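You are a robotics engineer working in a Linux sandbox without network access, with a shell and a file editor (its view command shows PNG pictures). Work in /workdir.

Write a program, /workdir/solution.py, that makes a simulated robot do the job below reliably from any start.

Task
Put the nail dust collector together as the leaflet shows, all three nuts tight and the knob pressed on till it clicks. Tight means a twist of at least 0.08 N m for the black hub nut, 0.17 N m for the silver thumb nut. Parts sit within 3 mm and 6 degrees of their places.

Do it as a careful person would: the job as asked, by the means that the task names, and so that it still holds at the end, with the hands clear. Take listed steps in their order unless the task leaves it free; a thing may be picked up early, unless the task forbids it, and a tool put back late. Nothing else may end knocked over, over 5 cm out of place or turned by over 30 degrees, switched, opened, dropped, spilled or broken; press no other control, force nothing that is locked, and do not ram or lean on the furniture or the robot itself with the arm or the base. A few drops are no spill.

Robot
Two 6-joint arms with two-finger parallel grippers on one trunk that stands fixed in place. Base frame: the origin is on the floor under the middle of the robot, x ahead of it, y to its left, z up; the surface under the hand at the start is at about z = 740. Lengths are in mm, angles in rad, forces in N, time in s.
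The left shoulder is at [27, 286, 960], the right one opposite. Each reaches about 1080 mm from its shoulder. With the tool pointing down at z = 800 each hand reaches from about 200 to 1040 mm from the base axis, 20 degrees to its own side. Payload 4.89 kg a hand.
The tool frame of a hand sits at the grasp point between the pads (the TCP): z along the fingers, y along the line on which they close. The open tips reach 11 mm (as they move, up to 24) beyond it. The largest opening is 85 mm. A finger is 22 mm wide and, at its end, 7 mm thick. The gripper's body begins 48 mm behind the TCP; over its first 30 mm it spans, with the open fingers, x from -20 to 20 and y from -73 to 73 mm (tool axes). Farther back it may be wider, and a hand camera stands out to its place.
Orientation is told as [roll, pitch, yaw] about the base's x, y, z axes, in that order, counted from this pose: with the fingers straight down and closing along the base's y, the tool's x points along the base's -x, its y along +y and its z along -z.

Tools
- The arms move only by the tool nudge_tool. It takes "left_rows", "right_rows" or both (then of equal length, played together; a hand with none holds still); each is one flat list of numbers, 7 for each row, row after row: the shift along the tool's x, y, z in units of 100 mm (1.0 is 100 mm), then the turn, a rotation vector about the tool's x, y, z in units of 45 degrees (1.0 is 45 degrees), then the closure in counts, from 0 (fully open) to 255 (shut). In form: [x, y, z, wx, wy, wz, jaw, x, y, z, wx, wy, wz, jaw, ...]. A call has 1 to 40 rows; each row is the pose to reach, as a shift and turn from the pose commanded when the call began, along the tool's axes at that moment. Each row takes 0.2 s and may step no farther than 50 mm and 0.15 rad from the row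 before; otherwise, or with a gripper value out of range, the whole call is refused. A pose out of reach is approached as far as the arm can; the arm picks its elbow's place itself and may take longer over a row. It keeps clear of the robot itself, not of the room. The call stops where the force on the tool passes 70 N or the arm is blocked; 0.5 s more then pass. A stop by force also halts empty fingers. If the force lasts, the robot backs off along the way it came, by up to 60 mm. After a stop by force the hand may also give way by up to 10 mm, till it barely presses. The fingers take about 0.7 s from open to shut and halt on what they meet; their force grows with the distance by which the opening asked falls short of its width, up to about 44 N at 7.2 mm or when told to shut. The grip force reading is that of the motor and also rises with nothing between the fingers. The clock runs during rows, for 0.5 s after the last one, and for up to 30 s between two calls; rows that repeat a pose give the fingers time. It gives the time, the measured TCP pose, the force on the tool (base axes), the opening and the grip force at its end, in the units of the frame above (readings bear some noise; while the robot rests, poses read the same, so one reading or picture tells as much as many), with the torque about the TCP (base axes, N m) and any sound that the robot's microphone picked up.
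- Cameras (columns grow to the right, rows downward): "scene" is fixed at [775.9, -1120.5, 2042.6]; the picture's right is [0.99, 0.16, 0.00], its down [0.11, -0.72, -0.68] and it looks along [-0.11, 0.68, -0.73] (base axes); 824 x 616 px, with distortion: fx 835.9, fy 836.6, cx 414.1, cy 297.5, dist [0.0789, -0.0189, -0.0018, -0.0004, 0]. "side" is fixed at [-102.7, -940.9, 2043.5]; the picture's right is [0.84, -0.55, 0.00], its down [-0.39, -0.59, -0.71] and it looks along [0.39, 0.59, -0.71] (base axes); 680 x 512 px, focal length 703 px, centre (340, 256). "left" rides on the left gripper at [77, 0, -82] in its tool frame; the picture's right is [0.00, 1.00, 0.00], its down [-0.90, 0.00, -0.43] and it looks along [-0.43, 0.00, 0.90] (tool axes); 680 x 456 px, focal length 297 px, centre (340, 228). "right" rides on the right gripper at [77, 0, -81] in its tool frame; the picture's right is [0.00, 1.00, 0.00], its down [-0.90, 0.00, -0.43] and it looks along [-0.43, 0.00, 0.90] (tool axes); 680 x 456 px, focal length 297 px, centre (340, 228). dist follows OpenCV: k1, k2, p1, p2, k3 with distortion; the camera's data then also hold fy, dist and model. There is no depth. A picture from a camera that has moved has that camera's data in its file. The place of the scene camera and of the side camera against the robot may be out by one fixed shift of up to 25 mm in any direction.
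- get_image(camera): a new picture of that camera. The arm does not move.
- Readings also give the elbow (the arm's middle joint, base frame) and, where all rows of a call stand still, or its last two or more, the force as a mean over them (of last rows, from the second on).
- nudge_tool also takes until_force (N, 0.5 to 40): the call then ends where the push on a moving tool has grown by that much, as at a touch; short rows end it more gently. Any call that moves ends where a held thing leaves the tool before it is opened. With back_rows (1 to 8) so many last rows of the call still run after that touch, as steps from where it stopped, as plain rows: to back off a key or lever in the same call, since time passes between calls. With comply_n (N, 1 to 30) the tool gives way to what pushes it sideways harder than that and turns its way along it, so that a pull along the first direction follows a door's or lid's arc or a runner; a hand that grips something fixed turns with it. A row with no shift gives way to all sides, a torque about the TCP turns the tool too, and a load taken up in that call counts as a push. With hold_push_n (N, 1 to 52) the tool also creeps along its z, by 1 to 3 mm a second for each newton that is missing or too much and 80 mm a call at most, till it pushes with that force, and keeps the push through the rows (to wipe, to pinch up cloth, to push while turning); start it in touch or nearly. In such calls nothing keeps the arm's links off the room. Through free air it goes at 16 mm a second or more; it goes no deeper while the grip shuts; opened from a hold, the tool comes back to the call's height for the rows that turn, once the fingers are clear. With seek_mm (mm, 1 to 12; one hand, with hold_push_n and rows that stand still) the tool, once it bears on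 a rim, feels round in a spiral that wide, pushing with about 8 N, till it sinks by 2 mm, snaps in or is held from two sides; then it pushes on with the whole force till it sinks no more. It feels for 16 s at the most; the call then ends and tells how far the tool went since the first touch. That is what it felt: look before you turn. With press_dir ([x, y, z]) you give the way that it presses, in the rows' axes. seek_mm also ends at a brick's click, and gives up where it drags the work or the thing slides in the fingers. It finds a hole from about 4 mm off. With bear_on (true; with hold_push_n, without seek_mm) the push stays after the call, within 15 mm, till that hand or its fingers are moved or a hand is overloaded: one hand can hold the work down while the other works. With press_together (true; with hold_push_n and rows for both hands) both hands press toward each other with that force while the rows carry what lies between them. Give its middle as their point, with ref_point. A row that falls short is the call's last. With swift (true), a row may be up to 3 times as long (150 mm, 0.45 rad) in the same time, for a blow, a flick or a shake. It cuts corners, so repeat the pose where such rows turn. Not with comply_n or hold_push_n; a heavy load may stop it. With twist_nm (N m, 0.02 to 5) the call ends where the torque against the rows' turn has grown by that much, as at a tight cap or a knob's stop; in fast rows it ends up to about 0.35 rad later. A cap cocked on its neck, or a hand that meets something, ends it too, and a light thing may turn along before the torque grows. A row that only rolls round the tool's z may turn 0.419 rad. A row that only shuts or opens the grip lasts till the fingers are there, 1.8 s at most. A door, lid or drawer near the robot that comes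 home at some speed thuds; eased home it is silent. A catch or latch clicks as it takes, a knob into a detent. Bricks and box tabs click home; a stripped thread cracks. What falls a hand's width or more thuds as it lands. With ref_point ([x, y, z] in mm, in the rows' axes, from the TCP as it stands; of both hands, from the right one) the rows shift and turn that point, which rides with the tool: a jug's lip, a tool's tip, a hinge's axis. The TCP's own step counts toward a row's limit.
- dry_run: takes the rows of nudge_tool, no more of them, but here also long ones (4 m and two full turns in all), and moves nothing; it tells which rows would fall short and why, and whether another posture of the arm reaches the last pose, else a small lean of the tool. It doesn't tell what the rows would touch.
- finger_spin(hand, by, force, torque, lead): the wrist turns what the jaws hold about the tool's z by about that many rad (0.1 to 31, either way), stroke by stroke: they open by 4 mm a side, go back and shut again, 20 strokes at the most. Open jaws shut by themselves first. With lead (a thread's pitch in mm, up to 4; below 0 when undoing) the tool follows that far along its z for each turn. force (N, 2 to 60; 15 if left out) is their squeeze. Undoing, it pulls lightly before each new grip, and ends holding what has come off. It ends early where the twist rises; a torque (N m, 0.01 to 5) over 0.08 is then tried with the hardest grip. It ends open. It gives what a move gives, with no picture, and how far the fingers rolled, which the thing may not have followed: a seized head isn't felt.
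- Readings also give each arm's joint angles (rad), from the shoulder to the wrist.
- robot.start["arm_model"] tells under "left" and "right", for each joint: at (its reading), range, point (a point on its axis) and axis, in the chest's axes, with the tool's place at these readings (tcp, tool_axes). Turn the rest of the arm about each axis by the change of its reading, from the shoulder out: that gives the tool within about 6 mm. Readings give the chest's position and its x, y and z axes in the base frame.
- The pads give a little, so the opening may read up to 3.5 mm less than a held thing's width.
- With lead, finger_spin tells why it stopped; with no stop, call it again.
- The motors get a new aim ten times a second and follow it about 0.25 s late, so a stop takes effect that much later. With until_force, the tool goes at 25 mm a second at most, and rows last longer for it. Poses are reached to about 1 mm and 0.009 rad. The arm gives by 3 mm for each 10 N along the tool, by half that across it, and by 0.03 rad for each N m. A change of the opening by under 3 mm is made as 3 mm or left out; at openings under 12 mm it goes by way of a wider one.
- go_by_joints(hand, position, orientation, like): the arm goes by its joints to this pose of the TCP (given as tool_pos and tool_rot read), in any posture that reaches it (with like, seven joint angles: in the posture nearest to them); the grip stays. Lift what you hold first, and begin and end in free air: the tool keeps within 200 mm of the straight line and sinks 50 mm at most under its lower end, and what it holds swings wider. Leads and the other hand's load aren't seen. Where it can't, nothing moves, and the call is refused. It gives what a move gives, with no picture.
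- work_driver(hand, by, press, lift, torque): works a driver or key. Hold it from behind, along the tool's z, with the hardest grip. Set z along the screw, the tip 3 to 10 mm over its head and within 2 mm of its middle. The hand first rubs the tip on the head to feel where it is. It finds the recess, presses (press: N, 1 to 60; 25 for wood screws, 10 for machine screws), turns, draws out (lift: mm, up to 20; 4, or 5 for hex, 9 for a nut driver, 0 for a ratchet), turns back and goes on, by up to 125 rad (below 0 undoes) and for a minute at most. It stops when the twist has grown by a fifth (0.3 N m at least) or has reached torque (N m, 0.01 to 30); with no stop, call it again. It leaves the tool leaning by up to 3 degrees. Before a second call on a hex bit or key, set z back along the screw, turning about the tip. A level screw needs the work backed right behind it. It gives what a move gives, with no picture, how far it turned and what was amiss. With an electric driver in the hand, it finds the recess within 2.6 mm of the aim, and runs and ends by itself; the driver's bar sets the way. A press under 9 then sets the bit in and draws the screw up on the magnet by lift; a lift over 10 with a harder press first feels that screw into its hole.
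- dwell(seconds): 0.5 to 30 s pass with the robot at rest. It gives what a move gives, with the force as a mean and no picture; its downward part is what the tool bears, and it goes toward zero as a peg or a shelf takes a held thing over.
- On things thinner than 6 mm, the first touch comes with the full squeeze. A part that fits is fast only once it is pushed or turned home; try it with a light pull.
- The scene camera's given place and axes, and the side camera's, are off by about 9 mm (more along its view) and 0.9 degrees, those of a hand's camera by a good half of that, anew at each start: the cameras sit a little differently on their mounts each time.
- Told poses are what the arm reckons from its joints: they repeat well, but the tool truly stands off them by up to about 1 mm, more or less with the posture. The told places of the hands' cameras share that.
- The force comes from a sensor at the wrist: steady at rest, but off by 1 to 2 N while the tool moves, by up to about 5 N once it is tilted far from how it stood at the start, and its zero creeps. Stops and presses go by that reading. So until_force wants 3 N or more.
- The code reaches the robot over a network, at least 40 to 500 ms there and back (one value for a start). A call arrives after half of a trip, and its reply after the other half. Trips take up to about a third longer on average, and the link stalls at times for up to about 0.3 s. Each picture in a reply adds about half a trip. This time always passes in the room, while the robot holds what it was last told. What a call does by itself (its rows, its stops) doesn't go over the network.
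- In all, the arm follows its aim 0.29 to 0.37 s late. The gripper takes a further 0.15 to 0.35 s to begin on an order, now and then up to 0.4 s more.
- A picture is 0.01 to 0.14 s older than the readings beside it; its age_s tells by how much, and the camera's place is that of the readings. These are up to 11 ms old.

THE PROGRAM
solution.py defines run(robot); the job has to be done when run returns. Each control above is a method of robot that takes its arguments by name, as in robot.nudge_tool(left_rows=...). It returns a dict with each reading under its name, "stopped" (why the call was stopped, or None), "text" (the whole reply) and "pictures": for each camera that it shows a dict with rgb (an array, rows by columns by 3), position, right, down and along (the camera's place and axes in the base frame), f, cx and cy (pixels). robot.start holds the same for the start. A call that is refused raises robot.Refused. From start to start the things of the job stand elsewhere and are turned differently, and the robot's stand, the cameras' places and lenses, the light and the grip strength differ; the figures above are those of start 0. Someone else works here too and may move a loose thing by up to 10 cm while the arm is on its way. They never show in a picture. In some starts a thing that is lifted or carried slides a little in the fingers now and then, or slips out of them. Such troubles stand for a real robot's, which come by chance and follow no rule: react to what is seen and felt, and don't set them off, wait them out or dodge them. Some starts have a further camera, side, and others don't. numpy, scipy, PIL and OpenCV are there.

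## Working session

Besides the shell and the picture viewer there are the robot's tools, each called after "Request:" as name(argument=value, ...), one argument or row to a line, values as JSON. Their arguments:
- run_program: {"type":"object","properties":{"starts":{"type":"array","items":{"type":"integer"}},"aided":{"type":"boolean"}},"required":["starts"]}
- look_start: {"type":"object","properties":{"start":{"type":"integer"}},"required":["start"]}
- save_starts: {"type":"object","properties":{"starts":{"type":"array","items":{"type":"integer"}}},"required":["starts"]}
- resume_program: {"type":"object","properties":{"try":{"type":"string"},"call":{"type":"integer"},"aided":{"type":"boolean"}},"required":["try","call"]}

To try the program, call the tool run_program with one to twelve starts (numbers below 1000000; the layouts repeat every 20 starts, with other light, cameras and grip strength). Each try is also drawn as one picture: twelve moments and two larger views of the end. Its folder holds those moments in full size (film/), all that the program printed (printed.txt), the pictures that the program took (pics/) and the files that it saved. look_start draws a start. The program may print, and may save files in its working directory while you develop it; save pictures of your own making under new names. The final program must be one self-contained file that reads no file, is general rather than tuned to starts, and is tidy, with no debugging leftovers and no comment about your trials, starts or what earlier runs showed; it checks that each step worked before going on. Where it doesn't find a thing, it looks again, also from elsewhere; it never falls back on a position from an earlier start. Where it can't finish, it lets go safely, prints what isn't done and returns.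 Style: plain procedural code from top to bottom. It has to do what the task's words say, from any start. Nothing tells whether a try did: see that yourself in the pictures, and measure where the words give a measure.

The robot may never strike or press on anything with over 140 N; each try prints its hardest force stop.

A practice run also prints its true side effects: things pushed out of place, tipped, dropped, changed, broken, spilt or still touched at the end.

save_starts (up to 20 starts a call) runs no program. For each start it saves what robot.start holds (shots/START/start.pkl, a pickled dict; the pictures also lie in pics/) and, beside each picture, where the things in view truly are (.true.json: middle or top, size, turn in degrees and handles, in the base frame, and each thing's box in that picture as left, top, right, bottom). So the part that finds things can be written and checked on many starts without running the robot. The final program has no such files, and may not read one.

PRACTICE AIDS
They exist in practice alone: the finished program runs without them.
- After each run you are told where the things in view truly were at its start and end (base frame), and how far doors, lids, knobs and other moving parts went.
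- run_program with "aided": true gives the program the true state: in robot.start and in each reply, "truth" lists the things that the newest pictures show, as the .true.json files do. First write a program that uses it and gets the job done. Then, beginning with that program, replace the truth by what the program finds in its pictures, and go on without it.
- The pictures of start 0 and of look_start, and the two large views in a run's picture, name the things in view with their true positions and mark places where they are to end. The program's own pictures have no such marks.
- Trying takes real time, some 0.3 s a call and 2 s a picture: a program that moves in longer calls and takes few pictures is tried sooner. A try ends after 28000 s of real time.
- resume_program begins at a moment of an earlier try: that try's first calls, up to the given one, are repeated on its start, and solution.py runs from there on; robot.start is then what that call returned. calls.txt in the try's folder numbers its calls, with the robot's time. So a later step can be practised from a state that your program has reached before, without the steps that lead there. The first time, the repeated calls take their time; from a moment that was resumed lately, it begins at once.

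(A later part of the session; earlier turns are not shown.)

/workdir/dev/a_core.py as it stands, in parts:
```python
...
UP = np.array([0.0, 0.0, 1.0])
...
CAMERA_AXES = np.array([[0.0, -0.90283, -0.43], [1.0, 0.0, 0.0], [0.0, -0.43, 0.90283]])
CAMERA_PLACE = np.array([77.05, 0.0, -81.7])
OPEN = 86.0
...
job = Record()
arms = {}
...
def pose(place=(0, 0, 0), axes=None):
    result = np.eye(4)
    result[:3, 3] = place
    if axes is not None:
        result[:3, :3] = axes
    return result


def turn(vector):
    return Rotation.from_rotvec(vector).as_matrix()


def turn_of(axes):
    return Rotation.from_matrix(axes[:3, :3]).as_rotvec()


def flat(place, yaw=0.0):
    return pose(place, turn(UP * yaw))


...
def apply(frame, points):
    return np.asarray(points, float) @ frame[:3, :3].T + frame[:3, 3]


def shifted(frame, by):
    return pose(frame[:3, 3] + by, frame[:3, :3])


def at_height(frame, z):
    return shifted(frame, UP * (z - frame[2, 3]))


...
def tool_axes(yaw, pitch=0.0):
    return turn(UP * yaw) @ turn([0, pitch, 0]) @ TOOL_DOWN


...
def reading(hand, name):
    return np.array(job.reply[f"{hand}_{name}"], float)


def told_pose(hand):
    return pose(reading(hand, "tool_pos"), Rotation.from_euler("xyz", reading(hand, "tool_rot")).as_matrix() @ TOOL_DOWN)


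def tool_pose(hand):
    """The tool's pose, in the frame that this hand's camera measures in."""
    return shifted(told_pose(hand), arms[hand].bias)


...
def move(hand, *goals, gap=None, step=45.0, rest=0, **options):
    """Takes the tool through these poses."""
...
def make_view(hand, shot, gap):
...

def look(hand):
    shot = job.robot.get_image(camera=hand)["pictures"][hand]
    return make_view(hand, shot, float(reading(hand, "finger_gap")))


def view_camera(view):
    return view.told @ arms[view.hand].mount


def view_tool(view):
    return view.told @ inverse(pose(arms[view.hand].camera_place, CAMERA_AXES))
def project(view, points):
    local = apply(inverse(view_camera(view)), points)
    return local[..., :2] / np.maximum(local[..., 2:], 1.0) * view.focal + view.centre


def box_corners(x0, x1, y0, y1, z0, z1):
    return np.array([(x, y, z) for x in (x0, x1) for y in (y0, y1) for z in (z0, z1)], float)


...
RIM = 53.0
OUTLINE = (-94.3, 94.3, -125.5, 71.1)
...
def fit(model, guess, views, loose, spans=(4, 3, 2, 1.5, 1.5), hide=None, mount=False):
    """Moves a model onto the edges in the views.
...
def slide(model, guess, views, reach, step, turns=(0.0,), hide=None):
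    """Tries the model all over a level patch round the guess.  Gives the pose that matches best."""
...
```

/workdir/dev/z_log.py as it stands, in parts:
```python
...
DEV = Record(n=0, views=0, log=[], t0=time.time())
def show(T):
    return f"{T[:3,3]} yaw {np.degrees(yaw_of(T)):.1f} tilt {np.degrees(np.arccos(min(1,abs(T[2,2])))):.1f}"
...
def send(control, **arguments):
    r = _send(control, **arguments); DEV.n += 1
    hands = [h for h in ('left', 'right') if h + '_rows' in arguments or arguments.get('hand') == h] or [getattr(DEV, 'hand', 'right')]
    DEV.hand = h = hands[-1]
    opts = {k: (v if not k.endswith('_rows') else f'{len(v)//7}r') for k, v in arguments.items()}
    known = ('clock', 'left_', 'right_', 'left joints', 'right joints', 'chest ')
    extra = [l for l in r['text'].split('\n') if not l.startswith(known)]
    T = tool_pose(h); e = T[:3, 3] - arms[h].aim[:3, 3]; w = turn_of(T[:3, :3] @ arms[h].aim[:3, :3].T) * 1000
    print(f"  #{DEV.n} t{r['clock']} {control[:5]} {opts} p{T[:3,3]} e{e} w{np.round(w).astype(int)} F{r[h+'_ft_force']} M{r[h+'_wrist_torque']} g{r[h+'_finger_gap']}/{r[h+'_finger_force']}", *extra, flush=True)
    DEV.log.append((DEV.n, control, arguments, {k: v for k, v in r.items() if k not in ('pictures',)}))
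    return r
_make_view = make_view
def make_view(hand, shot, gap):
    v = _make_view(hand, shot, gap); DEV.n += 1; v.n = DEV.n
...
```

```bash
cd /workdir; python3 - <<'E'
s=open('dev/z_log.py').read()
s=s.replace("_make_view = make_view\n","""def look(hand):
    r = job.robot.get_image(camera=hand); DEV.truth = r.get('truth')
    if DEV.truth: DEV.things = DEV.truth + [t for t in getattr(DEV, 'things', []) if t['name'] not in [x['name'] for x in DEV.truth]]
    return make_view(hand, r['pictures'][hand], float(reading(hand, 'finger_gap')))
import sys, builtins
_log = open('log.txt', 'w')
def note(*a, **k): builtins.print(*a, file=_log, flush=True)
def print(*a, **k): note('PRINT', *a); builtins.print(*a)
_make_view = make_view
""").replace('    print(f"  #','    note(f"  #')
open('dev/z_log.py','w').write(s)
E
cat > dev/exp3.py <<'E'

def stretch(hand, tool):
    side = 1 if hand == "right" else -1
    wrist = tool[:3, 3] - 242 * tool[:3, 2] - [60, -420 * side, 960]
    bearing = np.arctan2(wrist[1], wrist[0]) - side * np.arcsin(134 / np.hypot(*wrist[:2]))
    across = np.array([-np.sin(bearing), np.cos(bearing), 0])
    link = np.cross(tool[:3, 2], across)
    return np.linalg.norm(wrist - side * 134 * across - 100 * link / np.linalg.norm(link))
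def vantage(hand, point, height, yaw, pitch):
    axes = tool_axes(yaw, pitch)
    camera, along = axes @ CAMERA_PLACE, axes @ CAMERA_AXES[:, 2]
    tool = pose(point - camera + along * (height + camera[2] - point[2]) / along[2], axes)
    inward = np.array([60, -420 if hand == 'right' else 420, height]) - tool[:3, 3]
    while stretch(hand, tool) > 795:
        tool = shifted(tool, 5 * inward / np.linalg.norm(inward))
    return tool
def truth(name, k=0):
    t = [x for x in DEV.things if x['name'] == name][k]
    return flat([*t['centre'][:2], t['foot_top_z'][0]], np.radians(t['yaw']))
FLAT = (5, 5, 3, 1e-3, 1e-3, .1)
def calibrate(hand, guess):
    arm = arms[hand]; views = []; A = []; b = []
    mid = apply(guess, [0, -27, 50])
    s = 1 if hand == 'right' else -1
    move(hand, at_height(arm.aim, 950))
    for yaw, pitch, z in [(1.9*s, 0.1, 890), (0.5*s, -0.45, 900), (-0.2*s, 0.2, 880), (-1.3*s, 0.1, 890)]:
        move(hand, vantage(hand, mid, z, yaw, pitch), rest=1); v = look(hand); views.append(v)
        T = told_pose(hand); A.append(np.c_[T[:3, :3], np.eye(3)]); b.append(v.told[:3, 3] - T[:3, 3] - T[:3, :3] @ CAMERA_PLACE)
    x = np.linalg.lstsq(np.vstack(A + [np.diag([.05] * 3 + [.3] * 3)]), np.concatenate(b + [np.zeros(6)]), rcond=None)[0]
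    arm.camera_place = CAMERA_PLACE + x[:3]; arm.bias = x[3:]; arm.aim = shifted(arm.aim, arm.bias)
    from scipy.optimize import least_squares
    marks = box_corners(*OUTLINE, 13, RIM); seen = []
    for v in views:
        P = slide(housing_edges, guess, [v], 24, 2, np.arange(-2, 3) * .02)
        P, s = fit(housing_edges, P, [v], (8, 8, 8, .02, .02, .03), (8, 6, 5, 4, 3, 2, 1.5)); note('view', show(P), s)
        seen.append(project(v, apply(P, marks)))
    def misses(x):
        arm.mount = pose(x[:3], turn(x[3:6]))
        return np.r_[np.ravel([project(v, apply(guess @ flat([x[6], x[7], 0], x[8]), marks)) - q for v, q in zip(views, seen)]), x[:3] / 8, x[3:6] / .02]
    x = least_squares(misses, np.zeros(9), loss='soft_l1').x; note(np.abs(misses(x)).max(), x)
    H, s = fit(housing_edges, guess @ flat([x[6], x[7], 0], x[8]), views, FLAT, (4, 3, 2, 1.5, 1.5), mount=True)
    note('calib', hand, show(H), s, arm.mount[:3, 3], turn_of(arm.mount) * 1000, 'bias', x[3:], arm.bias, arm.camera_place)
    arm.housing = H
def closeups(h, t, full):
    p = np.array(t['centre']); note('CLOSE', t['name'], t['centre'], t['tilt'])
    for yaw, pitch in [(0, .2), (-1.2, -.25), (1.2, -.25)][:3 if full else 1]:
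        move(h, vantage(h, p, 865, yaw, pitch), rest=1); look(h)
def run(robot):
    job.robot = robot; job.reply = robot.start; job.fitted = []; DEV.things = robot.start['truth']
    start = int(os.getcwd().split('start')[-1])
    for h in ('left', 'right'):
        arms[h] = Record(bias=np.zeros(3), gap=OPEN, mount=np.eye(4), camera_place=CAMERA_PLACE); arms[h].aim = tool_pose(h)
    try:
        move('left', pose([600, 330, 1000], tool_axes(0, .15))); look('left')
        move('right', pose([600, -110, 1000], tool_axes(0, .15))); look('right')
        move('right', pose([640, -250, 1000], tool_axes(0, .15))); look('right')
        things = DEV.things
        H0 = truth('collector housing') @ pose([0, 27.2, 0])
        move('right', pose([480, -420, 1000], tool_axes(0)))
        move('left', pose([640, 210, 1000], tool_axes(0, .15))); look('left')
        if start == 20:
            h = 'left'; G = pose([650, 100, 900], tool_axes(0)); move(h, G, rest=2)
            for axis in (1, 0):
                for d in [0, .3, .6, .9, 1.2, 1.5, 1.8, 1.5, 1.2, .9, .6, .3, 0, -.3, 1, -1, 1, -1, 3, 0, 3, 0, -3, 0, 10, 0, -10, 0]:
                    note('AX', axis, d); move(h, shifted(G, np.eye(3)[axis] * d))
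            for d in [0, 0, 0, 10, 0, 10, 0, 10, 0, 20, 17, 14, 11, 8, 5, 2, 0]:
                note('AX', 2, d); move(h, shifted(G, UP * d), step=3)
        calibrate('left', H0)
        for t in things:
            if t['name'] in ('grille', 'pleated filter'): closeups('left', t, False)
        move('left', pose([480, 420, 1000], tool_axes(0)))
        calibrate('right', H0)
        for k, t in enumerate(sorted([t for t in things if t['name'].split()[-1] in ('nut', 'knob', 'pad', 'motor', 'wheel')], key=lambda t: t['name'])):
            if t['tilt'] or k == start % 7 or 'thumb' in t['name']: closeups('right', t, t['tilt'] or k == start % 7)
    except Exception:
        print(traceback.format_exc())
    pickle.dump(DEV.log, open('log.pkl', 'wb')); print('real', time.time() - DEV.t0)
E
cat dev/a_core.py dev/z_log.py dev/exp3.py > solution.py; python3 -c "import ast;ast.parse(open('solution.py').read())"
```

```text
(no output)
```

Request:
run_program(
  starts=[20,25,31,28,38,39,24,35,27,32,37,30],
  aided=true,
)

```text
start 20: the program ran to its end; ended at 146 s after 116 calls; force stops 0; side effects: none; picture: runs/007_start20/film.png
truly, at the start (base frame, mm): collector housing middle [646.0, 42.0, 784.0], turned -84.0 degrees; fan motor middle [527.0, -129.0, 768.0], turned -153.0 degrees; fan wheel middle [650.0, -150.0, 756.0], turned -90.0 degrees; pleated filter middle [722.0, 328.0, 758.0], turned -92.0 degrees; grille middle [566.0, 333.0, 757.0], turned -92.0 degrees; wrist pad middle [733.0, -165.0, 764.0], turned -90.0 degrees; black hub nut middle [528.0, -233.0, 754.0], turned 29.0 degrees; silver thumb nut middle [617.0, -274.0, 755.0], turned 148.0 degrees; silver thumb nut middle [653.0, -354.0, 747.0], turned 109.0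 degrees; speed knob middle [561.0, -282.0, 756.0], turned -86.0 degrees; parts board middle [630.0, -185.0, 744.0], turned -90.0 degrees; parts board middle [644.0, 331.0, 744.0], turned -92.0 degrees
truly, at the end (base frame, mm): collector housing middle [646.0, 42.0, 784.0], turned -84.0 degrees; fan motor middle [527.0, -129.0, 768.0], turned -153.0 degrees; fan wheel middle [650.0, -150.0, 756.0], turned -90.0 degrees; pleated filter middle [722.0, 328.0, 758.0], turned -92.0 degrees; grille middle [566.0, 333.0, 757.0], turned -92.0 degrees; wrist pad middle [733.0, -165.0, 764.0], turned -90.0 degrees; black hub nut middle [528.0, -233.0, 754.0], turned 29.0 degrees; silver thumb nut middle [617.0, -274.0, 755.0], turned 148.0 degrees; silver thumb nut middle [653.0, -354.0, 747.0], turned 109.0 degrees; speed knob middle [561.0, -282.0, 756.0], turned -86.0 degrees; parts board middle [630.0, -185.0, 744.0], turned -90.0 degrees; parts board middle [644.0, 331.0, 744.0], turned -92.0 degrees; purple towel middle [668.0, 564.0, 763.0], its own corners [[590.0, 628.0, 743.0], [662.0, 511.0, 742.0], [779.0, 507.0, 743.0], [634.0, 646.0, 751.0]], 25% lying open; dust collector leaflet middle [924.0, 179.0, 873.0], turned -91.0 degrees
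real 375.5264251232147

start 25: the program ran to its end; ended at 96 s after 52 calls; force stops 0; side effects: none; picture: runs/007_start25/film.png
truly, at the start (base frame, mm): collector housing middle [631.0, 61.0, 784.0], turned -11.0 degrees; fan motor middle [522.0, -117.0, 768.0], turned -90.0 degrees; fan wheel middle [650.0, -150.0, 756.0], turned -90.0 degrees; pleated filter middle [734.0, 302.0, 758.0], turned -91.0 degrees; grille middle [519.0, 325.0, 757.0], turned -39.0 degrees; wrist pad middle [733.0, -165.0, 764.0], turned -90.0 degrees; black hub nut middle [547.0, -304.0, 751.0], turned -5.0 degrees; silver thumb nut middle [605.0, -253.0, 755.0], turned 90.0 degrees; silver thumb nut middle [737.0, -345.0, 747.0], turned -127.0 degrees; speed knob middle [615.0, -298.0, 753.0], turned 77.0 degrees; parts board middle [656.0, 304.0, 744.0], turned -91.0 degrees; parts board middle [630.0, -185.0, 744.0], turned -90.0 degrees; purple towel middle [668.0, 564.0, 763.0], its own corners [[590.0, 628.0, 743.0], [662.0, 511.0, 742.0], [779.0, 507.0, 743.0], [633.0, 646.0, 751.0]], 25% lying open; dust collector leaflet middle [916.0, -48.0, 873.0], turned -89.0 degrees
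truly, at the end (base frame, mm): collector housing middle [631.0, 61.0, 784.0], turned -11.0 degrees; fan motor middle [522.0, -117.0, 768.0], turned -90.0 degrees; fan wheel middle [650.0, -150.0, 756.0], turned -90.0 degrees; pleated filter middle [734.0, 302.0, 758.0], turned -91.0 degrees; grille middle [519.0, 325.0, 757.0], turned -39.0 degrees; wrist pad middle [733.0, -165.0, 764.0], turned -90.0 degrees; black hub nut middle [547.0, -304.0, 751.0], turned -5.0 degrees; silver thumb nut middle [605.0, -253.0, 755.0], turned 90.0 degrees; silver thumb nut middle [737.0, -345.0, 747.0], turned -127.0 degrees; speed knob middle [615.0, -298.0, 753.0], turned 77.0 degrees; parts board middle [630.0, -185.0, 744.0], turned -90.0 degrees; parts board middle [656.0, 304.0, 744.0], turned -91.0 degrees; purple towel middle [668.0, 564.0, 763.0], its own corners [[590.0, 628.0, 743.0], [662.0, 511.0, 742.0], [779.0, 507.0, 743.0], [633.0, 646.0, 751.0]], 25% lying open; dust collector leaflet middle [916.0, -48.0, 873.0], turned -89.0 degrees
real 271.8120279312134

start 31: the program ran to its end; ended at 89 s after 46 calls; force stops 0; side effects: none; picture: runs/007_start31/film.png
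truly, at the start (base frame, mm): collector housing middle [599.0, 38.0, 784.0], turned -94.0 degrees; fan motor middle [545.0, -123.0, 768.0], turned -90.0 degrees; fan wheel middle [650.0, -150.0, 756.0], turned -90.0 degrees; pleated filter middle [729.0, 277.0, 758.0], turned -89.0 degrees; grille middle [517.0, 298.0, 757.0], turned 88.0 degrees; wrist pad middle [733.0, -165.0, 764.0], turned -90.0 degrees; black hub nut middle [614.0, -303.0, 751.0], turned -6.0 degrees; silver thumb nut middle [600.0, -243.0, 755.0], turned 44.0 degrees; silver thumb nut middle [693.0, -272.0, 755.0], turned 43.0 degrees; speed knob middle [536.0, -186.0, 756.0], turned -91.0 degrees; parts board middle [651.0, 276.0, 744.0], turned -89.0 degrees; parts board middle [630.0, -185.0, 744.0], turned -90.0 degrees; purple towel middle [668.0, 564.0, 763.0], its own corners [[590.0, 628.0, 743.0], [662.0, 511.0, 742.0], [779.0, 507.0, 743.0], [633.0, 646.0, 751.0]], 25% lying open; dust collector leaflet middle [936.0, 64.0, 873.0], turned -90.0 degrees
truly, at the end (base frame, mm): collector housing middle [599.0, 38.0, 784.0], turned -94.0 degrees; fan motor middle [545.0, -123.0, 768.0], turned -90.0 degrees; fan wheel middle [650.0, -150.0, 756.0], turned -90.0 degrees; pleated filter middle [729.0, 277.0, 758.0], turned -89.0 degrees; grille middle [517.0, 298.0, 757.0], turned 88.0 degrees; wrist pad middle [733.0, -165.0, 764.0], turned -90.0 degrees; black hub nut middle [614.0, -303.0, 751.0], turned -6.0 degrees; silver thumb nut middle [600.0, -243.0, 755.0], turned 44.0 degrees; silver thumb nut middle [693.0, -272.0, 755.0], turned 43.0 degrees; speed knob middle [536.0, -186.0, 756.0], turned -91.0 degrees; parts board middle [630.0, -185.0, 744.0], turned -90.0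 degrees; purple towel middle [668.0, 564.0, 763.0], its own corners [[590.0, 628.0, 743.0], [662.0, 511.0, 742.0], [779.0, 507.0, 743.0], [633.0, 646.0, 751.0]], 25% lying open; parts board middle [651.0, 276.0, 744.0], turned -89.0 degrees; dust collector leaflet middle [936.0, 64.0, 873.0], turned -90.0 degrees
real 255.90896201133728

start 28: the program ran to its end; ended at 86 s after 48 calls; force stops 0; side effects: none; picture: runs/007_start28/film.png
truly, at the start (base frame, mm): collector housing middle [645.0, 61.0, 784.0], turned 177.0 degrees; fan motor middle [653.0, -179.0, 768.0], turned 175.0 degrees; fan wheel middle [751.0, -158.0, 756.0], turned -89.0 degrees; pleated filter middle [841.0, 314.0, 758.0], turned 83.0 degrees; grille middle [621.0, 319.0, 757.0], turned -81.0 degrees; wrist pad middle [874.0, -153.0, 763.0], turned -63.0 degrees; black hub nut middle [634.0, -307.0, 750.0], turned -156.0 degrees; silver thumb nut middle [707.0, -262.0, 755.0], turned 91.0 degrees; silver thumb nut middle [840.0, -273.0, 755.0], turned 137.0 degrees; speed knob middle [618.0, -243.0, 756.0], turned -118.0 degrees; parts board middle [731.0, -193.0, 744.0], turned -89.0 degrees; parts board middle [760.0, 295.0, 744.0], turned -90.0 degrees
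truly, at the end (base frame, mm): collector housing middle [645.0, 61.0, 784.0], turned 177.0 degrees; fan motor middle [653.0, -179.0, 768.0], turned 175.0 degrees; fan wheel middle [751.0, -158.0, 756.0], turned -89.0 degrees; pleated filter middle [841.0, 314.0, 758.0], turned 83.0 degrees; grille middle [621.0, 319.0, 757.0], turned -81.0 degrees; wrist pad middle [874.0, -153.0, 763.0], turned -63.0 degrees; black hub nut middle [634.0, -307.0, 750.0], turned -156.0 degrees; silver thumb nut middle [707.0, -262.0, 755.0], turned 91.0 degrees; silver thumb nut middle [840.0, -273.0, 755.0], turned 137.0 degrees; speed knob middle [618.0, -243.0, 756.0], turned -118.0 degrees; parts board middle [731.0, -193.0, 744.0], turned -89.0 degrees; dust collector leaflet middle [1034.0, 62.0, 873.0], turned -90.0 degrees; parts board middle [760.0, 295.0, 744.0], turned -90.0 degrees; purple towel middle [768.0, 564.0, 763.0], its own corners [[690.0, 628.0, 743.0], [762.0, 511.0, 742.0], [879.0, 507.0, 743.0], [733.0, 646.0, 751.0]], 25% lying open
real 252.42719411849976

start 38: the program ran to its end; ended at 83 s after 46 calls; force stops 0; side effects: none; picture: runs/007_start38/film.png
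truly, at the start (base frame, mm): collector housing middle [734.0, -1.0, 784.0], turned -81.0 degrees; fan motor middle [645.0, -173.0, 768.0], turned -90.0 degrees; fan wheel middle [750.0, -200.0, 756.0], turned -90.0 degrees; pleated filter middle [829.0, 293.0, 758.0], turned -91.0 degrees; grille middle [627.0, 300.0, 757.0], turned -78.0 degrees; wrist pad middle [833.0, -215.0, 764.0], turned -90.0 degrees; black hub nut middle [615.0, -286.0, 754.0], turned 128.0 degrees; silver thumb nut middle [722.0, -325.0, 755.0], turned 68.0 degrees; silver thumb nut middle [743.0, -384.0, 747.0], turned -129.0 degrees; speed knob middle [627.0, -350.0, 753.0], turned 119.0 degrees; parts board middle [751.0, 294.0, 744.0], turned -91.0 degrees; parts board middle [730.0, -235.0, 744.0], turned -90.0 degrees; purple towel middle [768.0, 514.0, 763.0], its own corners [[690.0, 578.0, 743.0], [762.0, 461.0, 742.0], [879.0, 457.0, 743.0], [733.0, 596.0, 751.0]], 25% lying open
truly, at the end (base frame, mm): collector housing middle [734.0, -1.0, 784.0], turned -81.0 degrees; fan motor middle [645.0, -173.0, 768.0], turned -90.0 degrees; fan wheel middle [750.0, -200.0, 756.0], turned -90.0 degrees; pleated filter middle [829.0, 293.0, 758.0], turned -91.0 degrees; grille middle [627.0, 300.0, 757.0], turned -78.0 degrees; wrist pad middle [833.0, -215.0, 764.0], turned -90.0 degrees; black hub nut middle [615.0, -286.0, 754.0], turned 128.0 degrees; silver thumb nut middle [722.0, -325.0, 755.0], turned 68.0 degrees; silver thumb nut middle [743.0, -384.0, 747.0], turned -129.0 degrees; speed knob middle [627.0, -350.0, 753.0], turned 119.0 degrees; parts board middle [730.0, -235.0, 744.0], turned -90.0 degrees; purple towel middle [768.0, 514.0, 763.0], its own corners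 [[690.0, 578.0, 743.0], [762.0, 461.0, 742.0], [879.0, 457.0, 743.0], [733.0, 596.0, 751.0]], 25% lying open; parts board middle [751.0, 294.0, 744.0], turned -91.0 degrees
real 229.138840675354

start 39: the program ran to its end; ended at 78 s after 46 calls; force stops 0; side effects: none; picture: runs/007_start39/film.png
truly, at the start (base frame, mm): collector housing middle [627.0, -5.0, 784.0], turned 99.0 degrees; fan motor middle [595.0, -173.0, 768.0], turned -90.0 degrees; fan wheel middle [700.0, -200.0, 756.0], turned -90.0 degrees; pleated filter middle [776.0, 245.0, 758.0], turned -91.0 degrees; grille middle [616.0, 279.0, 757.0], turned 97.0 degrees; wrist pad middle [783.0, -215.0, 764.0], turned -90.0 degrees; black hub nut middle [595.0, -240.0, 754.0], turned 90.0 degrees; silver thumb nut middle [655.0, -303.0, 755.0], turned 90.0 degrees; silver thumb nut middle [762.0, -325.0, 755.0], turned 109.0 degrees; speed knob middle [574.0, -349.0, 753.0], turned 169.0 degrees; parts board middle [680.0, -235.0, 744.0], turned -90.0 degrees; parts board middle [698.0, 246.0, 744.0], turned -91.0 degrees
truly, at the end (base frame, mm): collector housing middle [627.0, -5.0, 784.0], turned 99.0 degrees; fan motor middle [595.0, -173.0, 768.0], turned -90.0 degrees; fan wheel middle [700.0, -200.0, 756.0], turned -90.0 degrees; pleated filter middle [776.0, 245.0, 758.0], turned -91.0 degrees; grille middle [616.0, 279.0, 757.0], turned 97.0 degrees; wrist pad middle [783.0, -215.0, 764.0], turned -90.0 degrees; black hub nut middle [595.0, -240.0, 754.0], turned 90.0 degrees; silver thumb nut middle [655.0, -303.0, 755.0], turned 90.0 degrees; silver thumb nut middle [762.0, -325.0, 755.0], turned 109.0 degrees; speed knob middle [574.0,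 -349.0, 753.0], turned 169.0 degrees; parts board middle [680.0, -235.0, 744.0], turned -90.0 degrees; purple towel middle [718.0, 514.0, 763.0], its own corners [[640.0, 578.0, 743.0], [712.0, 461.0, 742.0], [829.0, 457.0, 743.0], [684.0, 596.0, 751.0]], 25% lying open; parts board middle [698.0, 246.0, 744.0], turned -91.0 degrees
real 228.05497002601624

start 24: the program ran to its end; ended at 68 s after 46 calls; force stops 0; side effects: none; picture: runs/007_start24/film.png
truly, at the start (base frame, mm): collector housing middle [699.0, 156.0, 784.0], turned -101.0 degrees; fan motor middle [617.0, -80.0, 768.0], turned -58.0 degrees; fan wheel middle [750.0, -50.0, 756.0], turned -90.0 degrees; pleated filter middle [838.0, 395.0, 758.0], turned -90.0 degrees; grille middle [632.0, 408.0, 757.0], turned -134.0 degrees; wrist pad middle [871.0, -75.0, 763.0], turned -113.0 degrees; black hub nut middle [625.0, -151.0, 754.0], turned -158.0 degrees; silver thumb nut middle [722.0, -170.0, 755.0], turned -43.0 degrees; silver thumb nut middle [799.0, -168.0, 755.0], turned 11.0 degrees; speed knob middle [633.0, -205.0, 748.0], turned 66.0 degrees; parts board middle [730.0, -85.0, 744.0], turned -90.0 degrees; parts board middle [760.0, 395.0, 744.0], turned -90.0 degrees
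truly, at the end (base frame, mm): collector housing middle [699.0, 156.0, 784.0], turned -101.0 degrees; fan motor middle [617.0, -80.0, 768.0], turned -58.0 degrees; fan wheel middle [750.0, -50.0, 756.0], turned -90.0 degrees; pleated filter middle [838.0, 395.0, 758.0], turned -90.0 degrees; grille middle [632.0, 408.0, 757.0], turned -134.0 degrees; wrist pad middle [871.0, -75.0, 763.0], turned -113.0 degrees; black hub nut middle [625.0, -151.0, 754.0], turned -158.0 degrees; silver thumb nut middle [722.0, -170.0, 755.0], turned -43.0 degrees; silver thumb nut middle [799.0, -168.0, 755.0], turned 11.0 degrees; speed knob middle [633.0, -205.0, 748.0], turned 66.0 degrees; parts board middle [730.0, -85.0, 744.0], turned -90.0 degrees; dust collector leaflet middle [1030.0, 155.0, 873.0], turned -90.0 degrees; parts board middle [760.0, 395.0, 744.0], turned -90.0 degrees; purple towel middle [768.0, 664.0, 763.0], its own corners [[690.0, 728.0, 743.0], [762.0, 611.0, 742.0], [879.0, 607.0, 743.0], [734.0, 746.0, 751.0]], 25% lying open
real 199.93637371063232

start 35: the program ran to its end; ended at 71 s after 48 calls; force stops 0; side effects: none; picture: runs/007_start35/film.png
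truly, at the start (base frame, mm): collector housing middle [647.0, 47.0, 784.0], turned -81.0 degrees; fan motor middle [545.0, -123.0, 768.0], turned -90.0 degrees; fan wheel middle [650.0, -150.0, 756.0], turned -90.0 degrees; pleated filter middle [738.0, 295.0, 758.0], turned -90.0 degrees; grille middle [520.0, 322.0, 757.0], turned -60.0 degrees; wrist pad middle [765.0, -144.0, 764.0], turned -103.0 degrees; black hub nut middle [552.0, -302.0, 746.0], turned -76.0 degrees; silver thumb nut middle [605.0, -253.0, 755.0], turned 90.0 degrees; silver thumb nut middle [654.0, -332.0, 747.0], turned -135.0 degrees; speed knob middle [543.0, -184.0, 756.0], turned 24.0 degrees; parts board middle [660.0, 295.0, 744.0], turned -90.0 degrees; parts board middle [630.0, -185.0, 744.0], turned -90.0 degrees; dust collector leaflet middle [930.0, 55.0, 873.0], turned -90.0 degrees
truly, at the end (base frame, mm): collector housing middle [647.0, 47.0, 784.0], turned -81.0 degrees; fan motor middle [545.0, -123.0, 768.0], turned -90.0 degrees; fan wheel middle [650.0, -150.0, 756.0], turned -90.0 degrees; pleated filter middle [738.0, 295.0, 758.0], turned -90.0 degrees; grille middle [520.0, 322.0, 757.0], turned -60.0 degrees; wrist pad middle [765.0, -144.0, 764.0], turned -103.0 degrees; black hub nut middle [552.0, -302.0, 746.0], turned -76.0 degrees; silver thumb nut middle [605.0, -253.0, 755.0], turned 90.0 degrees; silver thumb nut middle [654.0, -332.0, 747.0], turned -135.0 degrees; speed knob middle [543.0, -184.0, 756.0], turned 24.0 degrees; parts board middle [630.0, -185.0, 744.0], turned -90.0 degrees; dust collector leaflet middle [930.0, 55.0, 873.0], turned -90.0 degrees; purple towel middle [668.0, 564.0, 763.0], its own corners [[590.0, 628.0, 743.0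], [662.0, 511.0, 742.0], [779.0, 507.0, 743.0], [634.0, 646.0, 751.0]], 25% lying open; parts board middle [660.0, 295.0, 744.0], turned -90.0 degrees
real 221.2911765575409

start 27: the program ran to its end; ended at 58 s after 42 calls; force stops 0; side effects: none; picture: runs/007_start27/film.png
truly, at the start (base frame, mm): collector housing middle [737.0, 171.0, 784.0], turned -86.0 degrees; fan motor middle [577.0, -53.0, 768.0], turned -57.0 degrees; fan wheel middle [692.0, -49.0, 756.0], turned -79.0 degrees; pleated filter middle [777.0, 404.0, 758.0], turned -87.0 degrees; grille middle [569.0, 432.0, 757.0], turned 165.0 degrees; wrist pad middle [803.0, -164.0, 764.0], turned 82.0 degrees; black hub nut middle [597.0, -108.0, 754.0], turned 101.0 degrees; silver thumb nut middle [668.0, -158.0, 755.0], turned 101.0 degrees; silver thumb nut middle [741.0, -169.0, 755.0], turned 112.0 degrees; speed knob middle [574.0, -203.0, 756.0], turned 104.0 degrees; parts board middle [699.0, 400.0, 744.0], turned -87.0 degrees; parts board middle [679.0, -86.0, 744.0], turned -79.0 degrees; purple towel middle [718.0, 664.0, 763.0], its own corners [[640.0, 728.0, 743.0], [712.0, 611.0, 742.0], [829.0, 607.0, 743.0], [684.0, 746.0, 751.0]], 25% lying open
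truly, at the end (base frame, mm): collector housing middle [737.0, 171.0, 784.0], turned -86.0 degrees; fan motor middle [577.0, -53.0, 768.0], turned -57.0 degrees; fan wheel middle [692.0, -49.0, 756.0], turned -79.0 degrees; pleated filter middle [777.0, 404.0, 758.0], turned -87.0 degrees; grille middle [569.0, 432.0, 757.0], turned 165.0 degrees; wrist pad middle [803.0, -164.0, 764.0], turned 82.0 degrees; black hub nut middle [597.0, -108.0, 754.0], turned 101.0 degrees; silver thumb nut middle [668.0, -158.0, 755.0], turned 101.0 degrees; silver thumb nut middle [741.0, -169.0, 755.0], turned 112.0 degrees; speed knob middle [574.0, -203.0, 756.0], turned 104.0 degrees; parts board middle [679.0, -86.0, 744.0], turned -79.0 degrees; parts board middle [699.0, 400.0, 744.0], turned -87.0 degrees; dust collector leaflet middle [981.0, 132.0, 873.0], turned -90.0 degrees; purple towel middle [718.0, 664.0, 763.0], its own corners [[640.0, 728.0, 743.0], [712.0, 611.0, 742.0], [829.0, 607.0, 743.0], [684.0, 746.0, 751.0]], 25% lying open
real 173.527108669281

start 32: the program ran to its end; ended at 62 s after 40 calls; force stops 0; side effects: none; picture: runs/007_start32/film.png
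truly, at the start (base frame, mm): collector housing middle [691.0, 55.0, 784.0], turned 107.0 degrees; fan motor middle [645.0, -123.0, 768.0], turned -90.0 degrees; fan wheel middle [750.0, -150.0, 756.0], turned -90.0 degrees; pleated filter middle [861.0, 381.0, 758.0], turned 177.0 degrees; grille middle [672.0, 341.0, 757.0], turned 89.0 degrees; wrist pad middle [833.0, -165.0, 764.0], turned -90.0 degrees; black hub nut middle [648.0, -208.0, 754.0], turned 166.0 degrees; silver thumb nut middle [703.0, -229.0, 755.0], turned 90.0 degrees; silver thumb nut middle [778.0, -337.0, 747.0], turned -80.0 degrees; speed knob middle [645.0, -253.0, 756.0], turned 90.0 degrees; parts board middle [730.0, -185.0, 744.0], turned -90.0 degrees; parts board middle [756.0, 323.0, 744.0], turned -89.0 degrees
truly, at the end (base frame, mm): collector housing middle [691.0, 55.0, 784.0], turned 107.0 degrees; fan motor middle [645.0, -123.0, 768.0], turned -90.0 degrees; fan wheel middle [750.0, -150.0, 756.0], turned -90.0 degrees; pleated filter middle [861.0, 381.0, 758.0], turned 177.0 degrees; grille middle [672.0, 341.0, 757.0], turned 89.0 degrees; wrist pad middle [833.0, -165.0, 764.0], turned -90.0 degrees; black hub nut middle [648.0, -208.0, 754.0], turned 166.0 degrees; silver thumb nut middle [703.0, -229.0, 755.0], turned 90.0 degrees; silver thumb nut middle [778.0, -337.0, 747.0], turned -80.0 degrees; speed knob middle [645.0, -253.0, 756.0], turned 90.0 degrees; parts board middle [730.0, -185.0, 744.0], turned -90.0 degrees; parts board middle [756.0, 323.0, 744.0], turned -89.0 degrees; purple towel middle [768.0, 564.0, 763.0], its own corners [[690.0, 628.0, 743.0], [762.0, 511.0, 742.0], [879.0, 507.0, 743.0], [734.0, 646.0, 751.0]], 25% lying open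; dust collector leaflet middle [1041.0, -44.0, 873.0], turned -90.0 degrees
real 186.22244477272034

start 37: the program ran to its end; ended at 78 s after 48 calls; force stops 0; side effects: none; picture: runs/007_start37/film.png
truly, at the start (base frame, mm): collector housing middle [618.0, 73.0, 784.0], turned -88.0 degrees; fan motor middle [539.0, -132.0, 768.0], turned 0.0 degrees; fan wheel middle [639.0, -112.0, 756.0], turned 10.0 degrees; pleated filter middle [713.0, 305.0, 758.0], turned 63.0 degrees; grille middle [524.0, 292.0, 757.0], turned 90.0 degrees; wrist pad middle [775.0, -154.0, 761.0], turned 92.0 degrees; black hub nut middle [528.0, -303.0, 746.0], turned -169.0 degrees; silver thumb nut middle [574.0, -253.0, 755.0], turned 15.0 degrees; silver thumb nut middle [743.0, -253.0, 755.0], turned -171.0 degrees; speed knob middle [544.0, -194.0, 756.0], turned -83.0 degrees; parts board middle [654.0, 300.0, 744.0], turned -93.0 degrees; parts board middle [630.0, -185.0, 744.0], turned -90.0 degrees; dust collector leaflet middle [930.0, 55.0, 873.0], turned -90.0 degrees; purple towel middle [668.0, 564.0, 763.0], its own corners [[590.0, 628.0, 743.0], [662.0, 511.0, 742.0], [779.0, 507.0, 743.0], [633.0, 646.0, 751.0]], 25% lying open
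truly, at the end (base frame, mm): collector housing middle [618.0, 73.0, 784.0], turned -88.0 degrees; fan motor middle [539.0, -132.0, 768.0], turned 0.0 degrees; fan wheel middle [639.0, -112.0, 756.0], turned 10.0 degrees; pleated filter middle [713.0, 305.0, 758.0], turned 63.0 degrees; grille middle [524.0, 292.0, 757.0], turned 90.0 degrees; wrist pad middle [775.0, -154.0, 761.0], turned 92.0 degrees; black hub nut middle [528.0, -303.0, 746.0], turned -169.0 degrees; silver thumb nut middle [574.0, -253.0, 755.0], turned 15.0 degrees; silver thumb nut middle [743.0, -253.0, 755.0], turned -171.0 degrees; speed knob middle [544.0, -194.0, 756.0], turned -83.0 degrees; parts board middle [630.0, -185.0, 744.0], turned -90.0 degrees; dust collector leaflet middle [930.0, 55.0, 873.0], turned -90.0 degrees; parts board middle [654.0, 300.0, 744.0], turned -93.0 degrees; purple towel middle [668.0, 564.0, 763.0], its own corners [[590.0, 628.0, 743.0], [662.0, 511.0, 742.0], [779.0, 507.0, 743.0], [633.0, 646.0, 751.0]], 25% lying open
real 237.5001494884491

start 30: the program ran to its end; ended at 79 s after 48 calls; force stops 0; side effects: none; picture: runs/007_start30/film.png
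truly, at the start (base frame, mm): collector housing middle [652.0, 67.0, 784.0], turned -91.0 degrees; fan motor middle [595.0, -123.0, 768.0], turned -90.0 degrees; fan wheel middle [700.0, -150.0, 756.0], turned -90.0 degrees; pleated filter middle [788.0, 295.0, 758.0], turned -90.0 degrees; grille middle [599.0, 324.0, 757.0], turned 116.0 degrees; wrist pad middle [823.0, -120.0, 763.0], turned 62.0 degrees; black hub nut middle [567.0, -213.0, 754.0], turned 57.0 degrees; silver thumb nut middle [655.0, -253.0, 755.0], turned 90.0 degrees; silver thumb nut middle [753.0, -242.0, 755.0], turned -120.0 degrees; speed knob middle [616.0, -171.0, 756.0], turned -88.0 degrees; parts board middle [680.0, -185.0, 744.0], turned -90.0 degrees; parts board middle [710.0, 295.0, 744.0], turned -90.0 degrees; purple towel middle [718.0, 564.0, 763.0], its own corners [[640.0, 628.0, 743.0], [712.0, 511.0, 742.0], [829.0, 507.0, 743.0], [684.0, 646.0, 751.0]], 25% lying open
truly, at the end (base frame, mm): collector housing middle [652.0, 67.0, 784.0], turned -91.0 degrees; fan motor middle [595.0, -123.0, 768.0], turned -90.0 degrees; fan wheel middle [700.0, -150.0, 756.0], turned -90.0 degrees; pleated filter middle [788.0, 295.0, 758.0], turned -90.0 degrees; grille middle [599.0, 324.0, 757.0], turned 116.0 degrees; wrist pad middle [823.0, -120.0, 763.0], turned 62.0 degrees; black hub nut middle [567.0, -213.0, 754.0], turned 57.0 degrees; silver thumb nut middle [655.0, -253.0, 755.0], turned 90.0 degrees; silver thumb nut middle [753.0, -242.0, 755.0], turned -120.0 degrees; speed knob middle [616.0, -171.0, 756.0], turned -88.0 degrees; parts board middle [680.0, -185.0, 744.0], turned -90.0 degrees; dust collector leaflet middle [985.0, 119.0, 873.0], turned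 -89.0 degrees; purple towel middle [718.0, 564.0, 763.0], its own corners [[640.0, 628.0, 743.0], [712.0, 511.0, 742.0], [829.0, 507.0, 743.0], [684.0, 646.0, 751.0]], 25% lying open; parts board middle [710.0, 295.0, 744.0], turned -90.0 degrees
real 222.07586073875427
```

```bash
cd /workdir; grep -A1 "^AX" runs/007_start20/log.txt | grep -v '^--' | paste - - | sed -E 's/#[0-9]+ t[0-9.]+ nudge \{[^}]*\}//; s/ F\[.*//; s/ +/ /g' | awk '{printf "%s\n",$0}' | sed -E 's/p\[[^]]*\]//' | paste - - - | cut -c1-200; grep -h calib runs/007_*/log.txt | sed 's/  */ /g' | cut -c1-200
```

```text
AX 1 0	  e[ 0.1 -0.3 -0.1] w[ 0 -2 0]	AX 1 0.3	  e[ 0.1 -0.6 -0.1] w[ 0 -2 0]	AX 1 0.6	  e[ 0.1 -0.9 -0.1] w[ 0 -2 0]
AX 1 0.9	  e[ 0. -0.1 0.1] w[ 0 -2 0]	AX 1 1.2	  e[ 0.2 -0.5 -0.1] w[ 0 -2 0]	AX 1 1.5	  e[ 0.2 -0.8 0. ] w[ 0 -2 0]
AX 1 1.8	  e[ 0.2 -1.1 -0.1] w[ 0 -2 0]	AX 1 1.5	  e[ 0.2 -0.8 -0.1] w[ 0 -2 0]	AX 1 1.2	  e[ 0.2 -0.5 -0.1] w[ 0 -2 0]
AX 1 0.9	  e[ 0.2 -0.2 -0.1] w[ 0 -2 0]	AX 1 0.6	  e[ 0.2 0.1 -0.1] w[ 0 -2 0]	AX 1 0.3	  e[ 0.2 0.4 -0.1] w[ 0 -2 0]
AX 1 0	  e[ 0.2 -0.4 -0.2] w[ 0 -2 0]	AX 1 -0.3	  e[ 0. 0. -0.1] w[ 0 -2 0]	AX 1 1	  e[-0.2 0.1 0. ] w[ 0 -2 0]
AX 1 -1	  e[ 0.1 -0.1 0.1] w[ 0 -2 0]	AX 1 1	  e[-0.2 -0.1 0.4] w[ 0 -2 0]	AX 1 -1	  e[0.2 0. 0.2] w[ 0 -2 0]
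AX 1 3	  e[ 0.4 -0.6 0.5] w[ 0 -2 0]	AX 1 0	  e[0. 0.2 0.2] w[ 0 -2 0]	AX 1 3	  e[ 0.1 -0.2 0.2] w[ 0 -2 0]
AX 1 0	  e[0.4 0.2 0.2] w[ 0 -2 0]	AX 1 -3	  e[0.5 0. 0.3] w[ 0 -2 0]	AX 1 0	  e[ 0.1 -0.5 0.3] w[ 0 -2 0]
AX 1 10	  e[0.4 0.1 0.2] w[ 0 -2 0]	AX 1 0	  e[0.3 0.1 0.3] w[ 2 -2 0]	AX 1 -10	  e[-0.2 -0.1 0. ] w[ 2 -2 0]
AX 1 0	  e[-0.5 -0.6 0.1] w[ 0 -2 0]	AX 0 0	  e[-0.6 -0.5 -0.1] w[ 0 -2 0]	AX 0 0.3	  e[-0.1 0.3 -0.2] w[ 0 -2 0]
AX 0 0.6	  e[ 0.2 -0.3 -0.1] w[ 0 -2 0]	AX 0 0.9	  e[-0.1 -0.3 0. ] w[ 0 -2 0]	AX 0 1.2	  e[-0.4 -0.2 0. ] w[ 0 -2 0]
AX 0 1.5	  e[-0.7 -0.3 0. ] w[ 0 -2 0]	AX 0 1.8	  e[ 0.1 -0.1 -0.1] w[0 0 0]	AX 0 1.5	  e[ 0.3 -0.3 0.1] w[ 0 -2 0]
AX 0 1.2	  e[ 0.6 -0.3 0.1] w[ 0 -2 0]	AX 0 0.9	  e[ 0.3 0.4 -0.1] w[ 0 -2 0]	AX 0 0.6	  e[ 0.5 0.4 -0.1] w[ 0 -2 0]
AX 0 0.3	  e[ 0.1 -0.4 0.1] w[ 0 -2 0]	AX 0 0	  e[ 0.4 -0.4 0.1] w[ 0 -2 0]	AX 0 -0.3	  e[0.2 0. 0.2] w[ 0 -2 0]
AX 0 1	  e[ 0.4 0.1 -0.1] w[ 0 -2 0]	AX 0 -1	  e[ 0. -0.2 0.1] w[ 0 -2 0]	AX 0 1	  e[ 0.2 -0.1 0. ] w[0 0 0]
AX 0 -1	  e[ 0.1 -0.5 0.3] w[ 0 -2 0]	AX 0 3	  e[-0.1 0. 0.1] w[0 0 0]	AX 0 0	  e[ 0.1 -0.3 0.4] w[ 0 -2 0]
AX 0 3	  e[ 0. -0.1 0.1] w[0 0 0]	AX 0 0	  e[ 0.1 -0.3 0.6] w[ 0 -2 0]	AX 0 -3	  e[ 0.2 -0.7 0.3] w[ 0 -2 0]
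AX 0 0	  e[-0.2 -0.4 0.2] w[ 0 -2 0]	AX 0 10	  e[-0.4 -0.1 0.3] w[0 0 0]	AX 0 0	  e[ 0.2 -0.3 0.1] w[ 0 -2 0]
AX 0 -10	  e[-0.1 0.1 0. ] w[ 0 -2 0]	AX 0 0	  e[0.3 0. 0.2] w[0 0 0]	AX 2 0	  e[0.3 0.1 0.3] w[ 0 -2 0]
AX 2 0	  e[0.3 0.1 0.3] w[ 0 -2 0]	AX 2 0	  e[0.3 0.1 0.3] w[ 0 -2 0]	AX 2 10	  e[0.1 0.2 0.2] w[ 0 -2 0]
AX 2 0	  e[ 0.3 -0.2 0.3] w[ 0 -2 0]	AX 2 10	  e[ 0.1 0.2 -0.2] w[ 0 -2 0]	AX 2 0	  e[0.1 0.1 0.1] w[ 0 -2 0]
AX 2 10	  e[-0.3 0. -0.3] w[ 0 -2 0]	AX 2 0	  e[0. 0. 0.2] w[ 0 -2 0]	AX 2 20	  e[-0.1 -0.3 0.2] w[ 0 -2 0]
AX 2 17	  e[ 0.2 -0.3 0.2] w[ 0 -2 0]	AX 2 14	  e[ 0.2 -0.3 0.2] w[ 0 -2 0]	AX 2 11	  e[ 0.2 -0.4 0.1] w[ 0 -2 0]
AX 2 8	  e[ 0. -0.1 0. ] w[ 0 -2 0]	AX 2 5	  e[ 0. -0.3 0. ] w[ 0 -2 0]	AX 2 2	  e[ 0.2 -0.4 -0.1] w[ 0 -2 0]
AX 2 0	  e[ 0.3 -0.4 -0.2] w[ 0 -2 0]		
calib left [674.05 45.43 740.76] yaw -83.8 tilt 0.1 0.9402849674224854 [-2.95 -0.12 -1.98] [ 4.98 -10.42 -3.21] bias [ 0.01 -0.01 -0. -0.41 1.1 0. ] [-0.11 -0.19 -0.13] [ 76.92 -0.1 -81.64]
calib right [673.63 44.42 740.29] yaw -84.0 tilt 0.1 0.9168787598609924 [-4.71 3.37 -6.97] [ -5.25 -10.22 -1.31] bias [-0.01 -0.01 -0. 0.42 0.54 0. ] [ 0.47 -0.41 -0.2 ] [ 76.94 -0.07 -81.58]
calib left [724.6 151.31 740.08] yaw -100.8 tilt 0.0 0.9261318445205688 [-0.71 0.39 3.1 ] [11.68 7.77 -1.08] bias [ 0.01 0.01 0. -0.17 -1.13 -0. ] [-0.15 0.22 0.51] [ 77.02 -0.07 -81.24]
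calib right [725.39 149.21 740.69] yaw -101.6 tilt 0.0 0.9371165633201599 [-1.09 2.69 -3.5 ] [-3.08 -7.48 -0.33] bias [-0. -0.01 -0. 1.47 0.02 -0.01] [ 0.03 -0.63 -0.04] [ 77.02 -0. -81.85]
calib left [636.26 87.34 740.08] yaw -10.9 tilt 0.0 0.9401217699050903 [ -3.12 4.34 -18.24] [ 2.66 0.1 -0.72] bias [ 0. -0. -0. 0.21 -0.38 0. ] [-0.06 0.17 -0.04] [ 75.06 -0.12 -78.22]
calib right [636.02 87.17 740.96] yaw -10.8 tilt 0.0 0.9478254914283752 [-0.75 -8.27 2.86] [-6.34 4.72 -2.4 ] bias [-0.01 0. -0. 0.03 -0.48 0. ] [-0.52 -0.18 0.62] [ 76.87 -0.08 -81.07]
calib left [764.51 173.51 740.7 ] yaw -86.1 tilt 0.0 0.9063425660133362 [-5.75 2.69 -8.08] [ 1.41 -1.83 2.78] bias [ 0. -0. 0. -0.58 0.42 -0. ] [0.06 0.05 0.04] [ 76.82 -0. -81.65]
calib right [763.72 173.51 740.45] yaw -86.5 tilt 0.1 0.9283488988876343 [ 0.28 -2.89 -6.18] [-0.22 6.83 12.16] bias [-0. 0. 0.01 -0.65 -0.26 -0.01] [-0.63 0.34 0.08] [ 76.99 0.01 -81.57]
calib left [643.75 33.29 740.3 ] yaw 177.3 tilt 0.0 0.9631901979446411 [-0.28 2.56 -3.53] [0.82 3.1 7.6 ] bias [ 0. 0. 0.01 -0.21 0.58 0. ] [0.04 0.1 0.46] [ 76.85 0.08 -81.2 ]
calib right [643.82 34.31 741.08] yaw 177.3 tilt 0.0 0.9364493489265442 [ 0.29 -2.58 -12.73] [ 1.6 8.77 -5.07] bias [ 0. 0.01 -0. -0.22 -0.57 0. ] [0.05 0.43 0.89] [ 76.87 0.07 -80.86]
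calib left [679.36 65.7 740.04] yaw -91.5 tilt 0.0 0.9247018694877625 [ 1.02 1.74 -14.66] [ 2.06 -3.05 -7.31] bias [ 0. -0. -0.01 0.9 0.2 -0.01] [ 0.1 -0.27 0. ] [ 76.97 0.03 -81.51]
calib right [679.77 65.6 740.03] yaw -91.4 tilt 0.0 0.9607843160629272 [ 1.27 -2.99 3.14] [-1.76 2.39 0.56] bias [-0. 0. -0. 0.9 0.63 -0.01] [0.46 0. 0.49] [ 76.9 0.16 -81.08]
calib left [625.63 36.86 739.62] yaw -93.7 tilt 0.0 0.9435693025588989 [-2.12 0.35 5.59] [ 4.24 2.08 -2.37] bias [ 0. -0. 0. -0.6 -0.57 0. ] [0.08 0.03 0.21] [ 77.01 0.03 -81.47]
calib right [625.59 36.15 739.24] yaw -93.8 tilt 0.0 0.9287949800491333 [-3.84 -0.28 3.15] [-2.95 -0.26 -3.1 ] bias [-0. -0. -0. 0.07 -0.47 0. ] [-0.4 -0.16 0.19] [ 76.96 0.02 -81.67]
calib left [664.63 47.2 739.92] yaw 106.7 tilt 0.0 0.9387511610984802 [-1.97 0.97 1.32] [8.97 3.05 1.75] bias [ 0.01 0. 0. 0.3 0.28 -0.01] [ 0.07 -0.04 -0.35] [ 76.75 0.15 -81.89]
calib right [664.3 47.62 740.22] yaw 106.8 tilt 0.0 0.9073359370231628 [ -1.17 -0.65 -17.7 ] [ 3.97 -0.27 -5.19] bias [ 0. -0. -0. 0.82 0.44 -0.01] [-0.19 0.25 0.02] [ 75.43 0.16 -78.54]
calib left [673.87 51.18 740.45] yaw -80.5 tilt 0.0 0.9396751523017883 [ 0.89 -1.21 -0.43] [ 4.7 -5.03 -1.42] bias [ 0. -0.01 -0. 0.14 -0. 0.01] [-0.15 -0.07 0.1 ] [ 77.04 -0.01 -81.7 ]
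calib right [674.14 50.04 740.39] yaw -80.9 tilt 0.0 0.9480723738670349 [1.29 4.51 1.09] [ 1.9 -2.21 -2.18] bias [ 0. -0. -0. 1.13 0.12 0. ] [ 0.06 -0.8 0.41] [ 76.81 0.07 -81.36]
calib left [644.61 73.93 740.01] yaw -88.0 tilt 0.0 0.9345943927764893 [ 5.45 -0.02 -4.96] [3.74 4.48 2.92] bias [ 0. 0. 0. 0.08 -0.57 -0. ] [0.11 0.14 0.33] [ 76.96 -0.03 -81.27]
calib right [645.2 74.43 740.53] yaw -88.1 tilt 0.0 0.9314107298851013 [-3.37 0.72 -6.05] [ 3.89 -1.64 -4.71] bias [ 0. -0. -0. -0.51 0.1 -0. ] [0.38 0.44 0.54] [ 77.01 0.03 -81.27]
calib left [761.08 3.03 740.67] yaw -80.5 tilt 0.0 0.9123152494430542 [6.05 1.45 7.09] [ 5.59 2.07 -0.15] bias [0.01 0. 0. 0.44 0.25 0.01] [0.01 0.27 0.18] [ 76.96 -0.17 -81.29]
calib right [759.78 2.71 739.95] yaw -80.7 tilt 0.0 0.9414218068122864 [3.97 1.95 0.3 ] [-2.48 1.99 0.67] bias [-0. 0. -0. 0.33 -1.15 0.01] [-0.68 -0.12 0.1 ] [ 76.79 -0.05 -81.5 ]
calib left [600.24 -9.25 740.62] yaw 98.8 tilt 0.0 0.8944616317749023 [-4.21 3.02 -2.31] [-2.91 0.36 -4.17] bias [-0. -0. 0. 0.07 -0.13 -0.01] [-0.03 -0.09 0.31] [ 76.9 -0.02 -81.44]
calib right [601.03 -9.34 740.14] yaw 98.9 tilt 0.0 0.9220102429389954 [0.85 2.66 1.3 ] [-5.42 -1.02 -4.1 ] bias [-0.01 -0. 0. -0.06 -0.97 -0.01] [0.61 0.33 0.08] [ 77.03 0.21 -81.46]
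```

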